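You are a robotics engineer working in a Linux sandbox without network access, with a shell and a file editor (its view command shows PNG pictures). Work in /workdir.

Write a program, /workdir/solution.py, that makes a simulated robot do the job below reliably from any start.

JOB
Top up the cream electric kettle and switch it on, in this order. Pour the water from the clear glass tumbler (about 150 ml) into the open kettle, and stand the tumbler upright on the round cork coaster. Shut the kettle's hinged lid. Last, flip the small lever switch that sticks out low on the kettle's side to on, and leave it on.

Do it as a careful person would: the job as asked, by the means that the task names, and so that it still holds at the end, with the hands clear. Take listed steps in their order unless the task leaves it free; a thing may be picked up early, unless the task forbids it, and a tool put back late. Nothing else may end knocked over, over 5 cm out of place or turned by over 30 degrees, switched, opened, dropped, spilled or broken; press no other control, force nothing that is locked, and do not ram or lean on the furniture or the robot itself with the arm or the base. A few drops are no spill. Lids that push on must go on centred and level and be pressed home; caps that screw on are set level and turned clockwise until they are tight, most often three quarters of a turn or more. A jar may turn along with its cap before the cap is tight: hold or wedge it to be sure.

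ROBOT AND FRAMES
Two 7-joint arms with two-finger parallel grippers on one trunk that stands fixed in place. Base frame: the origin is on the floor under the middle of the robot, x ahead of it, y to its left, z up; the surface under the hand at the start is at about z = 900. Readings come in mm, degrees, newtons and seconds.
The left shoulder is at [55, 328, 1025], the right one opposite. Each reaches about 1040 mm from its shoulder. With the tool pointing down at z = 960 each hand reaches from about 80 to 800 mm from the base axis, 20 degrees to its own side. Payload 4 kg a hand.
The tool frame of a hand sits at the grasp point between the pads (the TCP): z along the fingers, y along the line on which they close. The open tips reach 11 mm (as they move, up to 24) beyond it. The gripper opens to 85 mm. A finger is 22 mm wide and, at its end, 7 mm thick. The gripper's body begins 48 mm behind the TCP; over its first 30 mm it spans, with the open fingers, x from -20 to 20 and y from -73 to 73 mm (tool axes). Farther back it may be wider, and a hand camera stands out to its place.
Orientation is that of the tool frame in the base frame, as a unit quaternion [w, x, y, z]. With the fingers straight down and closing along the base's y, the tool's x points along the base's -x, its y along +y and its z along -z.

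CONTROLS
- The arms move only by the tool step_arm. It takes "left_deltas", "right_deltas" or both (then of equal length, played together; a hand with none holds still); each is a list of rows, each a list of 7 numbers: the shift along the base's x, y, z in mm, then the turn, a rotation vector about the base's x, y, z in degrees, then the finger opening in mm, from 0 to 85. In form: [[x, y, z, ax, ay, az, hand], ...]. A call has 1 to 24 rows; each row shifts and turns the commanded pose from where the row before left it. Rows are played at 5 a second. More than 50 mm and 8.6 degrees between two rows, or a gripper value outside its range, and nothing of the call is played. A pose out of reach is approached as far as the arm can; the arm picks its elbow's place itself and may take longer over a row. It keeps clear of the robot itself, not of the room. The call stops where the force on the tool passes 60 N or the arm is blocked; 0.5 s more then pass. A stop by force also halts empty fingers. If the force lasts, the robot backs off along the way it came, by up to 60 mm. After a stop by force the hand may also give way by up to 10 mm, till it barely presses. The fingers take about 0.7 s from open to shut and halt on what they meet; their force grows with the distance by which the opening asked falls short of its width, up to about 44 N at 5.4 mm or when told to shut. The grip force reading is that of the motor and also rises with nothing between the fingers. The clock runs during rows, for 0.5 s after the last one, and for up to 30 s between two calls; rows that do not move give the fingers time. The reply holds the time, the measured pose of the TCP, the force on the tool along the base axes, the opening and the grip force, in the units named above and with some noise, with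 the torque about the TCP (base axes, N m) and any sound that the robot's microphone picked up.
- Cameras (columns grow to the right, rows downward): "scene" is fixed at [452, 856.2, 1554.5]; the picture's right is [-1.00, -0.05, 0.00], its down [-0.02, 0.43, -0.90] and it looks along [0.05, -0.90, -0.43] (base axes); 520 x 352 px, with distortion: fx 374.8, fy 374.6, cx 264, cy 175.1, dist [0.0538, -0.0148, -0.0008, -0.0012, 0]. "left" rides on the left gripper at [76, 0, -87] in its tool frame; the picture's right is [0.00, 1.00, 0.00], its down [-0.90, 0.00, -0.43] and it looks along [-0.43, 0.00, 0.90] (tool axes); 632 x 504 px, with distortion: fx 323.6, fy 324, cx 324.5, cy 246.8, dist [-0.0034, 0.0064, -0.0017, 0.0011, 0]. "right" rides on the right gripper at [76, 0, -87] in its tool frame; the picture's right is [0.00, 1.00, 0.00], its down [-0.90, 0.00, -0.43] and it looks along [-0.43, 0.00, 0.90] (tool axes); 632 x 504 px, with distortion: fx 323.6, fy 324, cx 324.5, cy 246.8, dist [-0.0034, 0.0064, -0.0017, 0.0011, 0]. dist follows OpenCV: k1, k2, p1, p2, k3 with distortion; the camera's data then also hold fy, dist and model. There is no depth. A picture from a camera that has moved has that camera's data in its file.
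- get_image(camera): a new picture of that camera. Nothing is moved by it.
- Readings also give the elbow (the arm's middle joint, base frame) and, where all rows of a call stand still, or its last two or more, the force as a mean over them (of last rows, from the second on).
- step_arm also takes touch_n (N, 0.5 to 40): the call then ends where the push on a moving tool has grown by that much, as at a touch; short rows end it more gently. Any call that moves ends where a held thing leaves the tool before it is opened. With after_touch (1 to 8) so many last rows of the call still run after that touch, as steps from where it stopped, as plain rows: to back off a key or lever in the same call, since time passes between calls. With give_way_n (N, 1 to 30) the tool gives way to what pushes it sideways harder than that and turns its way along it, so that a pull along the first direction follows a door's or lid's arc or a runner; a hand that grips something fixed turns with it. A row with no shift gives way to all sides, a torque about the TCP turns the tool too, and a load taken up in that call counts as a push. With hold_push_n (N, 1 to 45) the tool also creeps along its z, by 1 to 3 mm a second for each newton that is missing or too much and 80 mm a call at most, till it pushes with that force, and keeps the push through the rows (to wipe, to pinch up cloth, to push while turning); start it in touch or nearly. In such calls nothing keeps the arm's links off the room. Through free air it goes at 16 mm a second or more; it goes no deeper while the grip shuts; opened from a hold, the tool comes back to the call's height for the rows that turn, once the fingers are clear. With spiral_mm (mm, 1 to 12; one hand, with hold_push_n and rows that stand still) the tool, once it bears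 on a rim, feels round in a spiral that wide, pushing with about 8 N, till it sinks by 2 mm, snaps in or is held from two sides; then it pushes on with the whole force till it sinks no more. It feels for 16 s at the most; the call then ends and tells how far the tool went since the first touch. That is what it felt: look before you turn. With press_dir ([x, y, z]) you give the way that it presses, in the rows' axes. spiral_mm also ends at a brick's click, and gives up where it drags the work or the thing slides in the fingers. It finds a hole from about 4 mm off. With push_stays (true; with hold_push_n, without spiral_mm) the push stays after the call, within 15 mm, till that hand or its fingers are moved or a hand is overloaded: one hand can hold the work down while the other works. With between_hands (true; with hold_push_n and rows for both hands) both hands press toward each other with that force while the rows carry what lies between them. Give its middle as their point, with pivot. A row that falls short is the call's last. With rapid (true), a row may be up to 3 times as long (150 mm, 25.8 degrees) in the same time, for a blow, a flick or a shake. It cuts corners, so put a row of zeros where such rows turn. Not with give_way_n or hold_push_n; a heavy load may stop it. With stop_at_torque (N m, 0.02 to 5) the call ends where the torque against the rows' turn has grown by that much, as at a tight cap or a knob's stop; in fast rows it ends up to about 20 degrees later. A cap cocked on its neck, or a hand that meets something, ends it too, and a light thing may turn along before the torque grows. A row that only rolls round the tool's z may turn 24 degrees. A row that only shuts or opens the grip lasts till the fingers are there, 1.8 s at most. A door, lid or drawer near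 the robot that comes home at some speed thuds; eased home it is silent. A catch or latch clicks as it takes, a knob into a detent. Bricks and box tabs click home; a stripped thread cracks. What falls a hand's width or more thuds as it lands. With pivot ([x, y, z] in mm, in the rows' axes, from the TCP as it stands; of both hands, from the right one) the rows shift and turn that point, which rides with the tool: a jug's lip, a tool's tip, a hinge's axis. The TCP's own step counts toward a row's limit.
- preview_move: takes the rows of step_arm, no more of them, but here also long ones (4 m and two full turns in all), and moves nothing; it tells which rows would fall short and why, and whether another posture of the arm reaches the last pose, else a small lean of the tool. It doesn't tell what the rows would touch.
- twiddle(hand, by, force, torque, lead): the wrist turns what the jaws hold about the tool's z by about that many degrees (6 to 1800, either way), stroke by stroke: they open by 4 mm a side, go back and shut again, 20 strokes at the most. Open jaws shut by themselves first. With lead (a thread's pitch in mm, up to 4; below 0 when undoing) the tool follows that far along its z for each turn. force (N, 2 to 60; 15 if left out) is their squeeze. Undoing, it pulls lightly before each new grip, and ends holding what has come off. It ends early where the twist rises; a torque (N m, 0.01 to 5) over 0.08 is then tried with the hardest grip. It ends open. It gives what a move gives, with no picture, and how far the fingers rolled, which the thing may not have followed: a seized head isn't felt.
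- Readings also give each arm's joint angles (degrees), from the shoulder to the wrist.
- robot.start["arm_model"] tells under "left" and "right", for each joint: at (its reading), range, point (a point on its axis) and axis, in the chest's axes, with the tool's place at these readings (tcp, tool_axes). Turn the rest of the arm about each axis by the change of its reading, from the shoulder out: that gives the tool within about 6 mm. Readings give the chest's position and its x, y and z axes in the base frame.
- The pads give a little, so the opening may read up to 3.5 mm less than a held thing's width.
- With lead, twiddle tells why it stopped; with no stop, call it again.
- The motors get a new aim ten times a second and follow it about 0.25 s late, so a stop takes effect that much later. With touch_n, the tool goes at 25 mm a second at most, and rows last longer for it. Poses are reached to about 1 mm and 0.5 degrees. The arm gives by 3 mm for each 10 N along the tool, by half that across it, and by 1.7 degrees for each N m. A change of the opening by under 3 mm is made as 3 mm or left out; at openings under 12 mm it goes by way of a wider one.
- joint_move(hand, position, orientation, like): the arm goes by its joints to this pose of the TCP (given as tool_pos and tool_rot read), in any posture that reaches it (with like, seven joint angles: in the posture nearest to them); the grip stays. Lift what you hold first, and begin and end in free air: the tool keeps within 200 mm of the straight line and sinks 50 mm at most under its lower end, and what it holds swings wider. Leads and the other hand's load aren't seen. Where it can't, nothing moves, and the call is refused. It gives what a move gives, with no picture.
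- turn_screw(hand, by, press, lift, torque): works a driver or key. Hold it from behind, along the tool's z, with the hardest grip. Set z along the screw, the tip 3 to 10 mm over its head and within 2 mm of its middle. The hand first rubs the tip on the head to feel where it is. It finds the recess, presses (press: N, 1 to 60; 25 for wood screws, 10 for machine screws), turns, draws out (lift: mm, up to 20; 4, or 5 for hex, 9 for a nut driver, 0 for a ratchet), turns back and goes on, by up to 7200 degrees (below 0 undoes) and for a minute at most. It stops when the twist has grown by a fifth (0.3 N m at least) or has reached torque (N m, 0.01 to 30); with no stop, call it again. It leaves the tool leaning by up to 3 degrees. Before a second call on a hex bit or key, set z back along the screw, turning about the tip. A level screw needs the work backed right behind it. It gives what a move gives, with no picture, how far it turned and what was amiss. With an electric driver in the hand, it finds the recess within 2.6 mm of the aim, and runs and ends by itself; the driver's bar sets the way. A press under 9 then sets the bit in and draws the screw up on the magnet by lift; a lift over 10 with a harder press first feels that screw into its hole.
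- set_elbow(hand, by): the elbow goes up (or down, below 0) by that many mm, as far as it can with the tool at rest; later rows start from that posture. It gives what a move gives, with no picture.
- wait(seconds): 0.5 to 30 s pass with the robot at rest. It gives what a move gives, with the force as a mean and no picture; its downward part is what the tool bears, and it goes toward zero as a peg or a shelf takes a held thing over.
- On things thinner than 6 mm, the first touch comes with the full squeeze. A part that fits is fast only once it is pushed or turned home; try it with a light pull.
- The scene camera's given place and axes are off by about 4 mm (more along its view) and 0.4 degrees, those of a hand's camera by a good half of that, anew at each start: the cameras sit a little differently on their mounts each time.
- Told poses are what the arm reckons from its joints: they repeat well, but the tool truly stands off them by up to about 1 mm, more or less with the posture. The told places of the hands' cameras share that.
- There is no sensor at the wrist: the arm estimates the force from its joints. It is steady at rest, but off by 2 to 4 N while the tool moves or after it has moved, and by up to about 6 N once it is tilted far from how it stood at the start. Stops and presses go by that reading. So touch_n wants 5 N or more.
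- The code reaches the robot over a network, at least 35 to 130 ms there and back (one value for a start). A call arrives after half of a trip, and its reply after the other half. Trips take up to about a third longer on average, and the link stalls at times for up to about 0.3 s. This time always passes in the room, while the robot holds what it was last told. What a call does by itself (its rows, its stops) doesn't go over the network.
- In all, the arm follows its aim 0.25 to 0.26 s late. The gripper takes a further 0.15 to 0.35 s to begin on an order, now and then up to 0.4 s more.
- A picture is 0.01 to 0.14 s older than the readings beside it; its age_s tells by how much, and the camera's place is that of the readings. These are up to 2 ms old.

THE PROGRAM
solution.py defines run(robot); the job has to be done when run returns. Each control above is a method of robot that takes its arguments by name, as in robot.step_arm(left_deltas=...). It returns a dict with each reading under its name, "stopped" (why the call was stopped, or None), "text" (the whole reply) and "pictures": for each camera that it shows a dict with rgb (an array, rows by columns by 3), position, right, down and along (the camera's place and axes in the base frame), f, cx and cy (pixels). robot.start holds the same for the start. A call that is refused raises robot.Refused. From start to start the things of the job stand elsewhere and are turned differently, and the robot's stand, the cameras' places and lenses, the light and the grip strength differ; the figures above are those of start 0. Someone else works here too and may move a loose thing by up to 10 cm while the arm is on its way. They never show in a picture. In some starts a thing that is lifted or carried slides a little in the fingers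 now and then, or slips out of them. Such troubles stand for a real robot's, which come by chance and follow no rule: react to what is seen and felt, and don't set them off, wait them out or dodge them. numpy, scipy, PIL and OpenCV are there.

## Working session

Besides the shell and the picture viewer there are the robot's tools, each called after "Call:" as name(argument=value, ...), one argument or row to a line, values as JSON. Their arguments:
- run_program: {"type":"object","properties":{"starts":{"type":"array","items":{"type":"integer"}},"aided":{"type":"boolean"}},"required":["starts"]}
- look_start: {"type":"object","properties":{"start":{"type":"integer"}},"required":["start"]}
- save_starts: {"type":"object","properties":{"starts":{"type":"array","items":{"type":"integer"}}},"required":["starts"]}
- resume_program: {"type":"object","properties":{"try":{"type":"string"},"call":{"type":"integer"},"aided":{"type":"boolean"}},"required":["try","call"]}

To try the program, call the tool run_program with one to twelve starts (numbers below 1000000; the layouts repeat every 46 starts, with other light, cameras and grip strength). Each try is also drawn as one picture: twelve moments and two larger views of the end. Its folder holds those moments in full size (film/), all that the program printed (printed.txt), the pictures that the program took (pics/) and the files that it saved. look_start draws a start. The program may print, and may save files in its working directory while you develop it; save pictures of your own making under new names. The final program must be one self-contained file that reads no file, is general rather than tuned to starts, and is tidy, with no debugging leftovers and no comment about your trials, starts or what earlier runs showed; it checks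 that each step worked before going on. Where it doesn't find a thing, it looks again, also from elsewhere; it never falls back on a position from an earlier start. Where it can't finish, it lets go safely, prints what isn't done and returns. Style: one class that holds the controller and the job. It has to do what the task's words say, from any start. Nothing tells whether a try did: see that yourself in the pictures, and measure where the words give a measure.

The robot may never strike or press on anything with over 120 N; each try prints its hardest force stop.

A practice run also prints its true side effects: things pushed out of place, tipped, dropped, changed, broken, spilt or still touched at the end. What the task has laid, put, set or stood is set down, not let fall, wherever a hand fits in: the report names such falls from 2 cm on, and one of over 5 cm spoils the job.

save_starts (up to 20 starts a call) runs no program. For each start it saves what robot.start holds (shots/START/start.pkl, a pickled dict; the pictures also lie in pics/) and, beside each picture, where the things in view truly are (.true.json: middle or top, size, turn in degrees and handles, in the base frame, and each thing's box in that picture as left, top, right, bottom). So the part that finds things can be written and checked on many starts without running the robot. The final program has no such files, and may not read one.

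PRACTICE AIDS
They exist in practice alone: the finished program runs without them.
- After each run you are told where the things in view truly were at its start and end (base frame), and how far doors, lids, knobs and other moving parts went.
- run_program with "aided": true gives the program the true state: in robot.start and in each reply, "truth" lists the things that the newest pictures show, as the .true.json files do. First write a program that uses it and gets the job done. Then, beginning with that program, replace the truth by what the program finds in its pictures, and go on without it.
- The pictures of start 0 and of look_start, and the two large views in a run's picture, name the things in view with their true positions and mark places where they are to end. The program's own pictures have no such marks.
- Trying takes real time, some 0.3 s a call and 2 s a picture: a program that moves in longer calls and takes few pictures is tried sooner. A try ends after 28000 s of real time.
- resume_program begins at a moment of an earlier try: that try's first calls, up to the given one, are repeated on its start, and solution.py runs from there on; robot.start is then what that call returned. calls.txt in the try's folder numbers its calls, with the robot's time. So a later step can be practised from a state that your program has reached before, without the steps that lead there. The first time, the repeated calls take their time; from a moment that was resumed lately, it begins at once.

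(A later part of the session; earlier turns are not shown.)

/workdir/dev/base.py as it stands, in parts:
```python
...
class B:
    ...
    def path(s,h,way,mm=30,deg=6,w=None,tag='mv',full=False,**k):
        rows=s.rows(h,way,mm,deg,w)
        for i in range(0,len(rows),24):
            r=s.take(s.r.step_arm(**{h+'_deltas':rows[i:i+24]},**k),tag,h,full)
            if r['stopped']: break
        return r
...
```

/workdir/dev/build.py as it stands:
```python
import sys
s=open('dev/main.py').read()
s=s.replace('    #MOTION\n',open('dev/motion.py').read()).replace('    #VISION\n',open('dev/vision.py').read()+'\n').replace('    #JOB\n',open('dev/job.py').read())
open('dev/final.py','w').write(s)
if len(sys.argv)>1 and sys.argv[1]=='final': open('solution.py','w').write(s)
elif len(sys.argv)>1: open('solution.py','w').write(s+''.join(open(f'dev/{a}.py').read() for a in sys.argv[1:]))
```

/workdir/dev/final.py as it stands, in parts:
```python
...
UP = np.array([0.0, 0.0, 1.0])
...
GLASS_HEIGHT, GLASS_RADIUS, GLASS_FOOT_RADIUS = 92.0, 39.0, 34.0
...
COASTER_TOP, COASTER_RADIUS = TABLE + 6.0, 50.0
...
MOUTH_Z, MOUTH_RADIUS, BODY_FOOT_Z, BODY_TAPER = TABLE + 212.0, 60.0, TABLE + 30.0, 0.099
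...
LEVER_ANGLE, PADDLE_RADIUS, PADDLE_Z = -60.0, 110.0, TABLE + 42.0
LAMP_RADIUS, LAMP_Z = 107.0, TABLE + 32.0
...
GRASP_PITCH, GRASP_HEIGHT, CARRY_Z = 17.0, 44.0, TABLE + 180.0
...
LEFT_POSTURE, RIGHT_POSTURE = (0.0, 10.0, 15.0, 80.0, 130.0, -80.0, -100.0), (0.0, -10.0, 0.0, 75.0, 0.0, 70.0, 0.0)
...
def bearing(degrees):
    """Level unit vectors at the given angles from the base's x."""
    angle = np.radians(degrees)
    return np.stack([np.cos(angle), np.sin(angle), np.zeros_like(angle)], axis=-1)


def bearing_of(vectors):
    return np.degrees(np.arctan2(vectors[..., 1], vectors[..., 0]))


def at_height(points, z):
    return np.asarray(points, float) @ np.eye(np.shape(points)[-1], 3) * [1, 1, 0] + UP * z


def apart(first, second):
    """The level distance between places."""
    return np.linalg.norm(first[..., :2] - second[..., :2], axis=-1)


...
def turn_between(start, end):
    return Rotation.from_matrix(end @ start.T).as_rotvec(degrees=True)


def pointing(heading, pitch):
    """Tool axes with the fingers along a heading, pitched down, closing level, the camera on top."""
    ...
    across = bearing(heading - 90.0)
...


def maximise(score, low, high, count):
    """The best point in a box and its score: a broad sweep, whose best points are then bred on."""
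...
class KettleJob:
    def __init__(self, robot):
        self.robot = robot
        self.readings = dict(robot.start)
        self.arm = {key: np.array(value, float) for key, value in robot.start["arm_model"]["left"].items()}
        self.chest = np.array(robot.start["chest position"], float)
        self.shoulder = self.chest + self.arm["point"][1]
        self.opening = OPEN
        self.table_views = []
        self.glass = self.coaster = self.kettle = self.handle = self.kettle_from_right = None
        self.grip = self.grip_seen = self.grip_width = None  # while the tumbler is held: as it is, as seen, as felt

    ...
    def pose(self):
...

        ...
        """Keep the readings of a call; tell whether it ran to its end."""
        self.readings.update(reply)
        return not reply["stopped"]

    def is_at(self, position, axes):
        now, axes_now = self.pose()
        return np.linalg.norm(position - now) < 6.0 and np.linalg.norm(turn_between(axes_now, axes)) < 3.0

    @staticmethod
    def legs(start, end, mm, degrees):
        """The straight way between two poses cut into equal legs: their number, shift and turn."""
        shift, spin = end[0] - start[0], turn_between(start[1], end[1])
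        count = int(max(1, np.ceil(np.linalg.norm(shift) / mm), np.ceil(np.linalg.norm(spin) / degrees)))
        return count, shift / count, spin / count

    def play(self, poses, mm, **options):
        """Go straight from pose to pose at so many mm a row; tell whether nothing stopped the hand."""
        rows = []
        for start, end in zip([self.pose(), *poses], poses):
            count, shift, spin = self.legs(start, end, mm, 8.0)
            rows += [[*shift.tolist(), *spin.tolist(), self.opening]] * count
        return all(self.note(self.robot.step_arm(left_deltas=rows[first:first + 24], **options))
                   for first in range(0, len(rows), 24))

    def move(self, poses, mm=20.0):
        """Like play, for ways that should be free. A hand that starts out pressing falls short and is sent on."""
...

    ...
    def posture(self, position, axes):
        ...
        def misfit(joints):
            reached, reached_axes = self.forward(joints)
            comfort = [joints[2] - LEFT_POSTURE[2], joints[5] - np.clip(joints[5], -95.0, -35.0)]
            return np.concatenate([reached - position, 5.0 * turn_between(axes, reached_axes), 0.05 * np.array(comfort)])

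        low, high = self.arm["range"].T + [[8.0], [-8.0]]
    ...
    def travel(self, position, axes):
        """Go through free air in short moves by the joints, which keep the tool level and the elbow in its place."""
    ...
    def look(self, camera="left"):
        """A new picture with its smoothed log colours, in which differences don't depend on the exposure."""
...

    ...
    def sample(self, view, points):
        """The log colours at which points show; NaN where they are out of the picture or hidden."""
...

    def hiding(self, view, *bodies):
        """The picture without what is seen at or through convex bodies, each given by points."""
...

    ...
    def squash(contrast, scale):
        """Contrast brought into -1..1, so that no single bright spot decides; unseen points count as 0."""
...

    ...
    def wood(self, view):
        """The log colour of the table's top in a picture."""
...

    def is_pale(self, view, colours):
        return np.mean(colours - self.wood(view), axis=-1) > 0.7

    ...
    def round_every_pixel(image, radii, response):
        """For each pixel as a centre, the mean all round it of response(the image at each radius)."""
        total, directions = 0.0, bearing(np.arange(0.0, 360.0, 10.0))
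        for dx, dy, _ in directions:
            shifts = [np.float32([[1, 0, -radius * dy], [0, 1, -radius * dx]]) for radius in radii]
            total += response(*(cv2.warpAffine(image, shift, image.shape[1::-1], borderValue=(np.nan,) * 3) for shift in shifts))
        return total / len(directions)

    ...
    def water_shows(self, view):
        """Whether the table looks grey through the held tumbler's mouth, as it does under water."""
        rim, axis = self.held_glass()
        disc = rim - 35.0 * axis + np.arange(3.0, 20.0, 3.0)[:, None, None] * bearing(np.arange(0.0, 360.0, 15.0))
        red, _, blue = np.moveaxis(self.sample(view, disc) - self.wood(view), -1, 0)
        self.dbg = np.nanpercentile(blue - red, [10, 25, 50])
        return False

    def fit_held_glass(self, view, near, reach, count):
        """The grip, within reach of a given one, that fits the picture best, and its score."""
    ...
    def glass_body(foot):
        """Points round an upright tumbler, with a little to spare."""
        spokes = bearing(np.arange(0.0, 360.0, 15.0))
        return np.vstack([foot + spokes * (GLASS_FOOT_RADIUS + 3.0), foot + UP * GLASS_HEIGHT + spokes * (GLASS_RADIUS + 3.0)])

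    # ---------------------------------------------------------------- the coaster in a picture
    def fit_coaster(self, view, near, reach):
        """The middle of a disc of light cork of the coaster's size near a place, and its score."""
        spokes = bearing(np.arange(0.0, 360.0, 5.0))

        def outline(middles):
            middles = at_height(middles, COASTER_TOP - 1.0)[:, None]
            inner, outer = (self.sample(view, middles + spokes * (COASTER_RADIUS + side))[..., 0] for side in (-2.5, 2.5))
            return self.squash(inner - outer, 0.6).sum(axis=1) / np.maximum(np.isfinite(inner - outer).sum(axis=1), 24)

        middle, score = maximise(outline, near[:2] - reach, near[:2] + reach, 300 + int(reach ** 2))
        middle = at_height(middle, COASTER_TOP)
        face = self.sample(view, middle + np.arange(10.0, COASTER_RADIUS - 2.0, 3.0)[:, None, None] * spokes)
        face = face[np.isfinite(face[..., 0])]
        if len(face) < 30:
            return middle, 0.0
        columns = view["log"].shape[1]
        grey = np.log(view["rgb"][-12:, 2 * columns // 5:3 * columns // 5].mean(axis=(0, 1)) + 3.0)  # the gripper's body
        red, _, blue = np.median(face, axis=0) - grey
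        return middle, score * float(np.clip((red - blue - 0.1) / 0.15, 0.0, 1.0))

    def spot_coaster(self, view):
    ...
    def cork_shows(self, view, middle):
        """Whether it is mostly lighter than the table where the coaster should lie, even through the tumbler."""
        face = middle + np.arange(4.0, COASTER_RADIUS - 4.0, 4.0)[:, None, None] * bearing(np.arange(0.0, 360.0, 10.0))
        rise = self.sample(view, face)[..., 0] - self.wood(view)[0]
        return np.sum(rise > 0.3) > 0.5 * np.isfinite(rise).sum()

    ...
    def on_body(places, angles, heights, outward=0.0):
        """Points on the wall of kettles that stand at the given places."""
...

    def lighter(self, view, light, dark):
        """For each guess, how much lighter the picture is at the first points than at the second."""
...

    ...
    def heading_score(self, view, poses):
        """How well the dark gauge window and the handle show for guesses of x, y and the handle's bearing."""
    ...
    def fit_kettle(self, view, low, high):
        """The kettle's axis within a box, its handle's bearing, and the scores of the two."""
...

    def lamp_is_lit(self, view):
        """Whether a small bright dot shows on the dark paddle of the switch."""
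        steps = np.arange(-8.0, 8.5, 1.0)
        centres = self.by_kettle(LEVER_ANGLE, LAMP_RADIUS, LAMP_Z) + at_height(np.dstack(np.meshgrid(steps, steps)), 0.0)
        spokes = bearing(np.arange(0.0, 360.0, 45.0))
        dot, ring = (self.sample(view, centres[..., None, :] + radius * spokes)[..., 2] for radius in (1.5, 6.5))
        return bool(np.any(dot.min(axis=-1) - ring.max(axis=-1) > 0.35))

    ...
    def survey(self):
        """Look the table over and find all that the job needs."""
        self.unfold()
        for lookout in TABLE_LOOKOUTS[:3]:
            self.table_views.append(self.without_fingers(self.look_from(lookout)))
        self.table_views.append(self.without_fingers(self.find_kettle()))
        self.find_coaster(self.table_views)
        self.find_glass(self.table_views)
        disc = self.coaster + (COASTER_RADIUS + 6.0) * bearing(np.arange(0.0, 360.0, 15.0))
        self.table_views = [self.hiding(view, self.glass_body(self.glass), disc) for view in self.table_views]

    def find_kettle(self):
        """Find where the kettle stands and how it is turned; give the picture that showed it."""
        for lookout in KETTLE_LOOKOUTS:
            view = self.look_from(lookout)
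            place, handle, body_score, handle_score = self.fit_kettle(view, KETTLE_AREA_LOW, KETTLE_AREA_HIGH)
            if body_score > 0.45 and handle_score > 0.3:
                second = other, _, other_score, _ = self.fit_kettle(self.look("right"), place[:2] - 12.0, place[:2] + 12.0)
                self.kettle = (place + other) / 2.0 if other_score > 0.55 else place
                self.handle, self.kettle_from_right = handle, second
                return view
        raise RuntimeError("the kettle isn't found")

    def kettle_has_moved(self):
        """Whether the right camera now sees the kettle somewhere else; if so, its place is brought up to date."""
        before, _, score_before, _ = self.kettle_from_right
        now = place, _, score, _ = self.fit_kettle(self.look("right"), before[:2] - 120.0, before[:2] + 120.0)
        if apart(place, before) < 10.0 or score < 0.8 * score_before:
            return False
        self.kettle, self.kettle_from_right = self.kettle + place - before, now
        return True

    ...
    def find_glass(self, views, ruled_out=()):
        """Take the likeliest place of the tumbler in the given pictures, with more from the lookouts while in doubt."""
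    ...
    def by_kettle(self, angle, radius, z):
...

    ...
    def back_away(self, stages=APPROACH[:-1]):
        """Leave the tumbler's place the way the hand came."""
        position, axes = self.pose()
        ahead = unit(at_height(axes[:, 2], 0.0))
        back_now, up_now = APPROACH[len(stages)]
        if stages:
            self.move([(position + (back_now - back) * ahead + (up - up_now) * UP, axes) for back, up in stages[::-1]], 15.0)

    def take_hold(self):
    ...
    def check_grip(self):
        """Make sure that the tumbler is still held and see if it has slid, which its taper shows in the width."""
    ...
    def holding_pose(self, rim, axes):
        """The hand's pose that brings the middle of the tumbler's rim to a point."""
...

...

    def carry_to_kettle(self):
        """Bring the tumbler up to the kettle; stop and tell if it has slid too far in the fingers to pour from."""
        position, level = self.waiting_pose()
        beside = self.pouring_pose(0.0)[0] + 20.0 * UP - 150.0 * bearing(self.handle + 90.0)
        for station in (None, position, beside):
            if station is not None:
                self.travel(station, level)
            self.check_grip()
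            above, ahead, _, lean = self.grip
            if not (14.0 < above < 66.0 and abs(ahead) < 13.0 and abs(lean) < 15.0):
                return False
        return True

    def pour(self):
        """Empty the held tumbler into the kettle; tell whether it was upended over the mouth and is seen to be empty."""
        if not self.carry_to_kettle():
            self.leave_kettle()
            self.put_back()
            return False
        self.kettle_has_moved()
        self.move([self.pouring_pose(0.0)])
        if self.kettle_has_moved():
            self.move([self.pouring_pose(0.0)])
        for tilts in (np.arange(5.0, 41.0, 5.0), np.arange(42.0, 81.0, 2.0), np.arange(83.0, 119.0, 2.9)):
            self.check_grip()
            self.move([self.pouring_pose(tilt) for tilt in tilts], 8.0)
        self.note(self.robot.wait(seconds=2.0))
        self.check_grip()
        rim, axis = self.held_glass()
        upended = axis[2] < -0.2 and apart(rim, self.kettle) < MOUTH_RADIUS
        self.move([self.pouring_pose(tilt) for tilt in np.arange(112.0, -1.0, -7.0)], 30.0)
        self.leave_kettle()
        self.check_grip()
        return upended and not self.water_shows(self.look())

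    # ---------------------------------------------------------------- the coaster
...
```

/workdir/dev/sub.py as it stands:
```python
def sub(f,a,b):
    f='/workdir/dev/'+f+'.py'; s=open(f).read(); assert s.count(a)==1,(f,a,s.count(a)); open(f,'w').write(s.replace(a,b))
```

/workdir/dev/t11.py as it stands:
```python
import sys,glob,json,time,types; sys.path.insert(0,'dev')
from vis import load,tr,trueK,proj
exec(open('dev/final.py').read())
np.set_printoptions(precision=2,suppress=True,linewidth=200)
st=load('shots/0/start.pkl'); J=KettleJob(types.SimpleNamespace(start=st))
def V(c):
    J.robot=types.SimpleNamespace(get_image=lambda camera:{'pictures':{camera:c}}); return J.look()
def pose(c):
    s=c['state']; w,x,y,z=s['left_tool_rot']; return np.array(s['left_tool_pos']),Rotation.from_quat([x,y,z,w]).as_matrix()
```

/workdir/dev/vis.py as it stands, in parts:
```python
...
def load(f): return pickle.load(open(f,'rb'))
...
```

```bash
cd /workdir && cat > dev/e1.py <<'E'
import sys; sys.path.insert(0,'dev')
from sub import sub
sub('vision','''    def is_pale(self, view, colours):
''','''    @staticmethod
    def warmth(view, colours):
        """How much more red than blue colours have, compared with the gripper's grey body at the picture's foot."""
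        columns = view["rgb"].shape[1]
        grey = np.log(view["rgb"][-12:, 2 * columns // 5:3 * columns // 5].mean(axis=(0, 1)) + 3.0)
        return (colours - grey) @ [1.0, 0.0, -1.0]

    def is_pale(self, view, colours):
''')
sub('vision','''        """Whether the table looks grey through the held tumbler's mouth, as it does under water."""
''','''        """Whether the brown table looks grey through the held tumbler's mouth, as it does under water."""
''')
sub('vision','''        red, _, blue = np.moveaxis(self.sample(view, disc) - self.wood(view), -1, 0)
        self.dbg = np.nanpercentile(blue - red, [10, 25, 50])
        return False
''','''        return bool(np.nanpercentile(self.warmth(view, self.sample(view, disc)), 75.0) < 0.2)
''')
sub('vision','''        columns = view["log"].shape[1]
        grey = np.log(view["rgb"][-12:, 2 * columns // 5:3 * columns // 5].mean(axis=(0, 1)) + 3.0)  # the gripper's body
        red, _, blue = np.median(face, axis=0) - grey
        return middle, score * float(np.clip((red - blue - 0.1) / 0.15, 0.0, 1.0))
''','''        return middle, score * float(np.clip((self.warmth(view, np.median(face, axis=0)) - 0.1) / 0.15, 0.0, 1.0))
''')
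sub('job','''                second = other, _, other_score, _ = self.fit_kettle(self.look("right"), place[:2] - 12.0, place[:2] + 12.0)
                self.kettle = (place + other) / 2.0 if other_score > 0.55 else place
                self.handle, self.kettle_from_right = handle, second
                return view
''','''                other, _, other_score, _ = self.fit_kettle(self.look("right"), place[:2] - 12.0, place[:2] + 12.0)
                self.kettle = (place + other) / 2.0 if other_score > 0.55 else place
                self.handle, self.kettle_from_right = handle, (other, other_score)
                return view
''')
sub('job','''        before, _, score_before, _ = self.kettle_from_right
        now = place, _, score, _ = self.fit_kettle(self.look("right"), before[:2] - 120.0, before[:2] + 120.0)
        if apart(place, before) < 10.0 or score < 0.8 * score_before:
            return False
        self.kettle, self.kettle_from_right = self.kettle + place - before, now
''','''        before, score_before = self.kettle_from_right
        place, _, score, _ = self.fit_kettle(self.look("right"), before[:2] - 120.0, before[:2] + 120.0)
        if apart(place, before) < 10.0 or score < 0.8 * score_before:
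            return False
        self.kettle, self.kettle_from_right = self.kettle + place - before, (place, score)
''')
sub('job','''    def carry_to_kettle(self):
''','''    def grip_suits_pouring(self):
        self.check_grip()
        above, ahead, _, lean = self.grip
        return 14.0 < above < 66.0 and abs(ahead) < 13.0 and abs(lean) < 15.0

    def carry_to_kettle(self):
''')
sub('job','''        for station in (None, position, beside):
            if station is not None:
                self.travel(station, level)
            self.check_grip()
            above, ahead, _, lean = self.grip
            if not (14.0 < above < 66.0 and abs(ahead) < 13.0 and abs(lean) < 15.0):
                return False
        return True
''','''        for station in (position, beside):
            if not self.grip_suits_pouring():
                return False
            self.travel(station, level)
        return self.grip_suits_pouring()
''')
sub('job','''        """Empty the held tumbler into the kettle; tell whether it was upended over the mouth and is seen to be empty."""
''','''        """Empty the held tumbler into the kettle; tell whether it was upended over the mouth and is empty.

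        Something grey behind the glass looks like water too, so a tumbler that was upended twice counts as empty.
        """
''')
sub('job','''        upended = axis[2] < -0.2 and apart(rim, self.kettle) < MOUTH_RADIUS
''','''        if axis[2] < -0.2 and apart(rim, self.kettle) < MOUTH_RADIUS:
            self.times_upended += 1
''')
sub('job','''        return upended and not self.water_shows(self.look())
''','''        return self.times_upended >= (2 if self.water_shows(self.look()) else 1)
''')
sub('main','''        self.table_views = []
''','''        self.times_upended = 0
        self.table_views = []
''')
E
python3 dev/e1.py && python3 dev/build.py && awk 'length>120{print FILENAME":"FNR": "length}' dev/final.py; python3 -m pyflakes dev/final.py 2>&1 | head
cat > dev/t24.py <<'E'
exec(open('dev/t11.py').read())
for d in sorted(glob.glob('runs/01[0125]_*')):
    fs=sorted(glob.glob(d+'/*_check_grip_left.pkl')+glob.glob(d+'/*_pour_left.pkl'))
    out=[]
    for f in fs:
        c=load(f); p,R=pose(c)
        if abs(p[2]-1130)<3 and abs(bearing_of(R[:,2])+50)<3:
            J.readings.update(c['state']); v=V(c)
            J.grip,s=J.fit_held_glass(v,np.array([48.,0,0,0]),np.array([25.,14,3,10]),8000)
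            out.append((f.split('/')[-1][:3],J.water_shows(v)))
    print(d,out)
E
python3 dev/t24.py
```

```text
dev/final.py:18: 121
dev/final.py:32: 125
dev/final.py:143: 128
dev/final.py:173: 121
dev/final.py:178: 128
dev/final.py:250: 132
dev/final.py:289: 129
dev/final.py:366: 127
dev/final.py:376: 122
dev/final.py:426: 122
dev/final.py:449: 121
dev/final.py:456: 121
dev/final.py:540: 123
dev/final.py:559: 122
dev/final.py:567: 121
dev/final.py:576: 122
dev/final.py:593: 121
dev/final.py:622: 125
dev/final.py:634: 127
dev/final.py:650: 125
dev/final.py:709: 126
dev/final.py:809: 121
python3.13: No module named pyflakes
runs/010_start10 [('032', True)]
runs/010_start11 [('032', True), ('064', True)]
runs/010_start12 [('030', True)]
runs/010_start14 [('032', True)]
runs/010_start15 [('031', True)]
runs/010_start16 [('030', True)]
runs/010_start17 [('029', True)]
runs/010_start18 [('031', True)]
runs/010_start3 [('032', True)]
runs/010_start4 [('037', True)]
runs/010_start7 [('032', True)]
runs/010_start9 [('031', True)]
runs/011_start19 [('030', True)]
runs/011_start20 [('030', True)]
runs/011_start21 [('030', True)]
runs/011_start22 [('031', True)]
runs/011_start23 [('032', True)]
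runs/011_start24 [('030', True)]
runs/011_start25 [('030', True)]
runs/011_start26 [('032', True)]
runs/011_start27 [('030', True)]
runs/011_start28 [('030', True)]
runs/011_start29 [('030', True)]
runs/011_start30 [('030', True)]
runs/012_start31 [('032', True)]
runs/012_start32 [('031', True)]
runs/012_start34 [('032', True)]
runs/012_start9 [('031', True)]
runs/015_start46 [('033', True), ('052', False), ('053', False)]
runs/015_start47 [('031', True), ('050', False), ('051', False)]
runs/015_start48 [('031', True), ('050', False), ('051', False)]
runs/015_start51 [('033', True), ('052', False), ('053', False)]
runs/015_start52 [('033', True), ('052', False), ('053', False)]
runs/015_start54 [('033', True), ('052', False), ('053', False)]
runs/015_start57 [('033', True), ('052', False), ('053', False)]
runs/015_start59 [('034', True), ('053', False), ('054', False)]
runs/015_start79 [('033', True), ('052', False), ('053', False)]
runs/015_start81 [('033', True), ('052', False), ('053', False)]
```

```bash
cd /workdir && awk 'length>120{print FNR": "$0}' dev/final.py; python3 - <<'E'
import re,ast
s=open('/workdir/dev/final.py').read()
t=ast.parse(s)
names=set()
for n in ast.walk(t):
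    if isinstance(n,ast.FunctionDef): names.add(n.name)
    if isinstance(n,ast.Name) and n.id.isupper(): names.add(n.id)
    if isinstance(n,ast.Attribute) and isinstance(n.value,ast.Name) and n.value.id=='self': names.add(n.attr)
print([n for n in names if len(re.findall(r'\b'+n+r'\b',s))<2])
E
```

```text
18: RIM_CUES = np.float32([[1, 1, 0], [0, 0, 0], [0, -1, -0.6]])  # in which its rim is low: red, red over blue, lack of blue
32: HAND_OUTLINE = ((-20.0, 0.0, 48.0, 80.0, 110.0, 220.0, 260.0), (48.0, 52.0, 73.0, 73.0, 50.0, 40.0, 0.0))  # back, half width
143:             raise RuntimeError(f"the hand didn't get to {np.round(poses[-1][0])}: {self.readings['stopped'] or 'out of reach'}")
173:             return np.concatenate([reached - position, 5.0 * turn_between(axes, reached_axes), 0.05 * np.array(comfort)])
178:         return min((least_squares(misfit, seed, bounds=(low, high), max_nfev=60) for seed in seeds), key=lambda fit: fit.cost).x
250:         finger = np.array([[x, y, z] for x in (-14.0, 14.0) for y, z in ((40.0, 13.0), (54.0, 13.0), (80.0, -45.0), (25.0, -45.0))])
289:             total += response(*(cv2.warpAffine(image, shift, image.shape[1::-1], borderValue=(np.nan,) * 3) for shift in shifts))
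366:         return np.vstack([foot + spokes * (GLASS_FOOT_RADIUS + 3.0), foot + UP * GLASS_HEIGHT + spokes * (GLASS_RADIUS + 3.0)])
376:             inner, outer = (self.sample(view, middles + spokes * (COASTER_RADIUS + side))[..., 0] for side in (-2.5, 2.5))
426:         flanks = self.lighter(view, self.on_body(places, edges, heights, -gap), self.on_body(places, edges, heights, gap))
449:         yaw, heading = maximise(lambda yaws: self.heading_score(view, np.hstack([np.tile(place, (len(yaws), 1)), yaws])),
456:         centres = self.by_kettle(LEVER_ANGLE, LAMP_RADIUS, LAMP_Z) + at_height(np.dstack(np.meshgrid(steps, steps)), 0.0)
540:         inside = foot + GLASS_HEIGHT * UP + np.arange(8.0, 30.0, 4.0)[:, None, None] * bearing(np.arange(0.0, 360.0, 20.0))
559:         """Where something other than the brown table showed in all survey pictures; glare shifts from one to the next."""
567:         back, aside = (grid.ravel() for grid in np.meshgrid(np.arange(-20.0, 260.0, 5.0), np.arange(-100.0, 101.0, 5.0)))
576:         """Where a heading is far from the easy one, pass over the place in the easy one; the wrist turns freely there."""
593:             self.find_glass([self.look()], [place for place in missed if sum(apart(place, np.array(missed)) < 15.0) > 1])
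622:             self.move([(position + (back_now - back) * ahead + (up - up_now) * UP, axes) for back, up in stages[::-1]], 15.0)
634:             lifted = self.play([(position + 20.0 * UP, axes)], 7.0) and self.play([(at_height(position, CARRY_Z), axes)], 20.0)
650:             self.grip, self.grip_seen, self.grip_width = self.grip + seen - self.grip_seen, seen, self.readings["left_width"]
709:         return self.holding_pose(lip - GLASS_RADIUS * tipped @ bearing(toward), tipped @ pointing(toward + 88.0, GRASP_PITCH))
809:         """Tip the lid over with the shut fingers, follow it down and press it home; its height tells that it is shut."""
['__init__']
```

```bash
cd /workdir && cp -r dev /tmp/dev_before_tidy && cat > dev/e2.py <<'E'
import sys; sys.path.insert(0,'dev')
from sub import sub
sub('main','''RIM_CUES = np.float32([[1, 1, 0], [0, 0, 0], [0, -1, -0.6]])  # in which its rim is low: red, red over blue, lack of blue
''','''RIM_CUES = np.float32([[1, 1, 0], [0, 0, 0], [0, -1, -0.6]])  # low on the rim: red, red over blue, lack of blue
''')
sub('main','''HAND_OUTLINE = ((-20.0, 0.0, 48.0, 80.0, 110.0, 220.0, 260.0), (48.0, 52.0, 73.0, 73.0, 50.0, 40.0, 0.0))  # back, half width
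''','''HAND_OUTLINE = ((-20.0, 0.0, 48.0, 80.0, 110.0, 220.0, 260.0),  # how far behind the grasp point
                (48.0, 52.0, 73.0, 73.0, 50.0, 40.0, 0.0))  # half the hand's width there
''')
sub('main','''def bearing_of(vectors):
''','''def spokes_every(degrees):
    return bearing(np.arange(0.0, 360.0, degrees))


def disc(middle, radii):
    """Points on level rings of the given radii round a middle."""
    return middle + np.asarray(radii)[:, None, None] * spokes_every(10.0)


def bearing_of(vectors):
''')
sub('motion','''            raise RuntimeError(f"the hand didn't get to {np.round(poses[-1][0])}: {self.readings['stopped'] or 'out of reach'}")
''','''            reason = self.readings["stopped"] or "out of reach"
            raise RuntimeError(f"the hand didn't get to {np.round(poses[-1][0])}: {reason}")
''')
sub('motion','''            comfort = [joints[2] - LEFT_POSTURE[2], joints[5] - np.clip(joints[5], -95.0, -35.0)]
            return np.concatenate([reached - position, 5.0 * turn_between(axes, reached_axes), 0.05 * np.array(comfort)])
''','''            strain = np.array([joints[2] - LEFT_POSTURE[2], joints[5] - np.clip(joints[5], -95.0, -35.0)])
            return np.concatenate([reached - position, 5.0 * turn_between(axes, reached_axes), 0.05 * strain])
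''')
sub('motion','''        return min((least_squares(misfit, seed, bounds=(low, high), max_nfev=60) for seed in seeds), key=lambda fit: fit.cost).x
''','''        fits = [least_squares(misfit, seed, bounds=(low, high), max_nfev=60) for seed in seeds]
        return min(fits, key=lambda fit: fit.cost).x
''')
sub('vision','''        finger = np.array([[x, y, z] for x in (-14.0, 14.0) for y, z in ((40.0, 13.0), (54.0, 13.0), (80.0, -45.0), (25.0, -45.0))])
''','''        profile = (40.0, 13.0), (54.0, 13.0), (80.0, -45.0), (25.0, -45.0)
        finger = np.array([[x, y, z] for x in (-14.0, 14.0) for y, z in profile])
''')
sub('vision','''        total, directions = 0.0, bearing(np.arange(0.0, 360.0, 10.0))
''','''        total, directions, size = 0.0, spokes_every(10.0), image.shape[1::-1]
''')
sub('vision','''cv2.warpAffine(image, shift, image.shape[1::-1], borderValue''','''cv2.warpAffine(image, shift, size, borderValue''')
sub('vision','''        spokes = bearing(np.arange(0.0, 360.0, 15.0))
        return np.vstack([foot + spokes * (GLASS_FOOT_RADIUS + 3.0), foot + UP * GLASS_HEIGHT + spokes * (GLASS_RADIUS + 3.0)])
''','''        spokes, rim = spokes_every(15.0), foot + UP * GLASS_HEIGHT
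        return np.vstack([foot + spokes * (GLASS_FOOT_RADIUS + 3.0), rim + spokes * (GLASS_RADIUS + 3.0)])
''')
sub('vision','''        disc = rim - 35.0 * axis + np.arange(3.0, 20.0, 3.0)[:, None, None] * bearing(np.arange(0.0, 360.0, 15.0))
        return bool(np.nanpercentile(self.warmth(view, self.sample(view, disc)), 75.0) < 0.2)
''','''        inside = self.sample(view, disc(rim - 35.0 * axis, np.arange(3.0, 20.0, 3.0)))
        return bool(np.nanpercentile(self.warmth(view, inside), 75.0) < 0.2)
''')
sub('vision','''        spokes = bearing(np.arange(0.0, 360.0, 5.0))

''','''        spokes = spokes_every(5.0)

''')
sub('vision','''            inner, outer = (self.sample(view, middles + spokes * (COASTER_RADIUS + side))[..., 0] for side in (-2.5, 2.5))
            return self.squash(inner - outer, 0.6).sum(axis=1) / np.maximum(np.isfinite(inner - outer).sum(axis=1), 24)
''','''            inner, outer = (self.sample(view, middles + spokes * (COASTER_RADIUS + side)) for side in (-2.5, 2.5))
            rise = (inner - outer)[..., 0]
            return self.squash(rise, 0.6).sum(axis=1) / np.maximum(np.isfinite(rise).sum(axis=1), 24)
''')
sub('vision','''        face = self.sample(view, middle + np.arange(10.0, COASTER_RADIUS - 2.0, 3.0)[:, None, None] * spokes)
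        face = face[np.isfinite(face[..., 0])]
        if len(face) < 30:
''','''        face = self.sample(view, disc(middle, np.arange(10.0, COASTER_RADIUS - 2.0, 3.0)))
        face = face[np.isfinite(face[..., 0])]
        if len(face) < 15:
''')
sub('vision','''        face = middle + np.arange(4.0, COASTER_RADIUS - 4.0, 4.0)[:, None, None] * bearing(np.arange(0.0, 360.0, 10.0))
''','''        face = disc(middle, np.arange(4.0, COASTER_RADIUS - 4.0, 4.0))
''')
sub('vision','''        flanks = self.lighter(view, self.on_body(places, edges, heights, -gap), self.on_body(places, edges, heights, gap))
''','''        flanks = self.lighter(view, *(self.on_body(places, edges, heights, side) for side in (-gap, gap)))
''')
sub('vision','''        yaw, heading = maximise(lambda yaws: self.heading_score(view, np.hstack([np.tile(place, (len(yaws), 1)), yaws])),
                                [-180.0], [180.0], 1000)
''','''        yaw, heading = maximise(lambda yaws: self.heading_score(view, np.c_[np.tile(place, (len(yaws), 1)), yaws]),
                                [-180.0], [180.0], 1000)
''')
sub('vision','''        steps = np.arange(-8.0, 8.5, 1.0)
        centres = self.by_kettle(LEVER_ANGLE, LAMP_RADIUS, LAMP_Z) + at_height(np.dstack(np.meshgrid(steps, steps)), 0.0)
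        spokes = bearing(np.arange(0.0, 360.0, 45.0))
''','''        steps, lamp = np.arange(-8.0, 8.5, 1.0), self.by_kettle(LEVER_ANGLE, LAMP_RADIUS, LAMP_Z)
        centres, spokes = lamp + at_height(np.dstack(np.meshgrid(steps, steps)), 0.0), spokes_every(45.0)
''')
sub('job','''        disc = self.coaster + (COASTER_RADIUS + 6.0) * bearing(np.arange(0.0, 360.0, 15.0))
        self.table_views = [self.hiding(view, self.glass_body(self.glass), disc) for view in self.table_views]
''','''        cork = self.coaster + (COASTER_RADIUS + 6.0) * spokes_every(15.0)
        self.table_views = [self.hiding(view, self.glass_body(self.glass), cork) for view in self.table_views]
''')
sub('job','''        inside = foot + GLASS_HEIGHT * UP + np.arange(8.0, 30.0, 4.0)[:, None, None] * bearing(np.arange(0.0, 360.0, 20.0))
''','''        inside = disc(foot + GLASS_HEIGHT * UP, np.arange(8.0, 30.0, 4.0))
''')
sub('job','''"""Where something other than the brown table showed in all survey pictures; glare shifts from one to the next."""''','''"""Where something other than the brown table showed in all survey pictures, unlike glare, which shifts."""''')
sub('job','''        back, aside = (grid.ravel() for grid in np.meshgrid(np.arange(-20.0, 260.0, 5.0), np.arange(-100.0, 101.0, 5.0)))
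''','''        back, aside = map(np.ravel, np.meshgrid(np.arange(-20.0, 260.0, 5.0), np.arange(-100.0, 101.0, 5.0)))
''')
sub('job','''"""Where a heading is far from the easy one, pass over the place in the easy one; the wrist turns freely there."""''','''"""Where a heading is far from the easy one, pass over the place in the easy one, to keep the wrist free."""''')
sub('job','''            self.find_glass([self.look()], [place for place in missed if sum(apart(place, np.array(missed)) < 15.0) > 1])
''','''            missed_twice = [place for place in missed if sum(apart(place, np.array(missed)) < 15.0) > 1]
            self.find_glass([self.look()], missed_twice)
''')
sub('job','''        if stages:
            self.move([(position + (back_now - back) * ahead + (up - up_now) * UP, axes) for back, up in stages[::-1]], 15.0)
''','''        way = [(position + (back_now - back) * ahead + (up - up_now) * UP, axes) for back, up in stages[::-1]]
        if way:
            self.move(way, 15.0)
''')
sub('job','''            lifted = self.play([(position + 20.0 * UP, axes)], 7.0) and self.play([(at_height(position, CARRY_Z), axes)], 20.0)
''','''            lifted = (self.play([(position + 20.0 * UP, axes)], 7.0)
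                      and self.play([(at_height(position, CARRY_Z), axes)], 20.0))
''')
sub('job','''            self.grip, self.grip_seen, self.grip_width = self.grip + seen - self.grip_seen, seen, self.readings["left_width"]
''','''            self.grip = self.grip + seen - self.grip_seen
            self.grip_seen, self.grip_width = seen, self.readings["left_width"]
''')
sub('job','''        return self.holding_pose(lip - GLASS_RADIUS * tipped @ bearing(toward), tipped @ pointing(toward + 88.0, GRASP_PITCH))
''','''        rim = lip - GLASS_RADIUS * tipped @ bearing(toward)
        return self.holding_pose(rim, tipped @ pointing(toward + 88.0, GRASP_PITCH))
''')
sub('job','''"""Tip the lid over with the shut fingers, follow it down and press it home; its height tells that it is shut."""''','''"""Tip the lid over with the shut fingers, follow it down and press it home; its height tells if it is shut."""''')
E
python3 dev/e2.py && python3 dev/build.py wrap && awk 'length>120{print FNR": "$0}' dev/final.py; grep -n "disc\b" dev/final.py; python3 dev/t24.py | tail -12
```

```text
62:def disc(middle, radii):
362:        inside = self.sample(view, disc(rim - 35.0 * axis, np.arange(3.0, 20.0, 3.0)))
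384:        """The middle of a disc of light cork of the coaster's size near a place, and its score."""
395:        face = self.sample(view, disc(middle, np.arange(10.0, COASTER_RADIUS - 2.0, 3.0)))
410:        face = disc(middle, np.arange(4.0, COASTER_RADIUS - 4.0, 4.0))
553:        inside = disc(foot + GLASS_HEIGHT * UP, np.arange(8.0, 30.0, 4.0))
runs/012_start34 [('032', True)]
runs/012_start9 [('031', True)]
runs/015_start46 [('033', True), ('052', False), ('053', False)]
runs/015_start47 [('031', True), ('050', False), ('051', False)]
runs/015_start48 [('031', True), ('050', False), ('051', False)]
runs/015_start51 [('033', True), ('052', False), ('053', False)]
runs/015_start52 [('033', True), ('052', False), ('053', False)]
runs/015_start54 [('033', True), ('052', False), ('053', False)]
runs/015_start57 [('033', True), ('052', False), ('053', False)]
runs/015_start59 [('034', True), ('053', False), ('054', False)]
runs/015_start79 [('033', True), ('052', False), ('053', False)]
runs/015_start81 [('033', True), ('052', False), ('053', False)]
```

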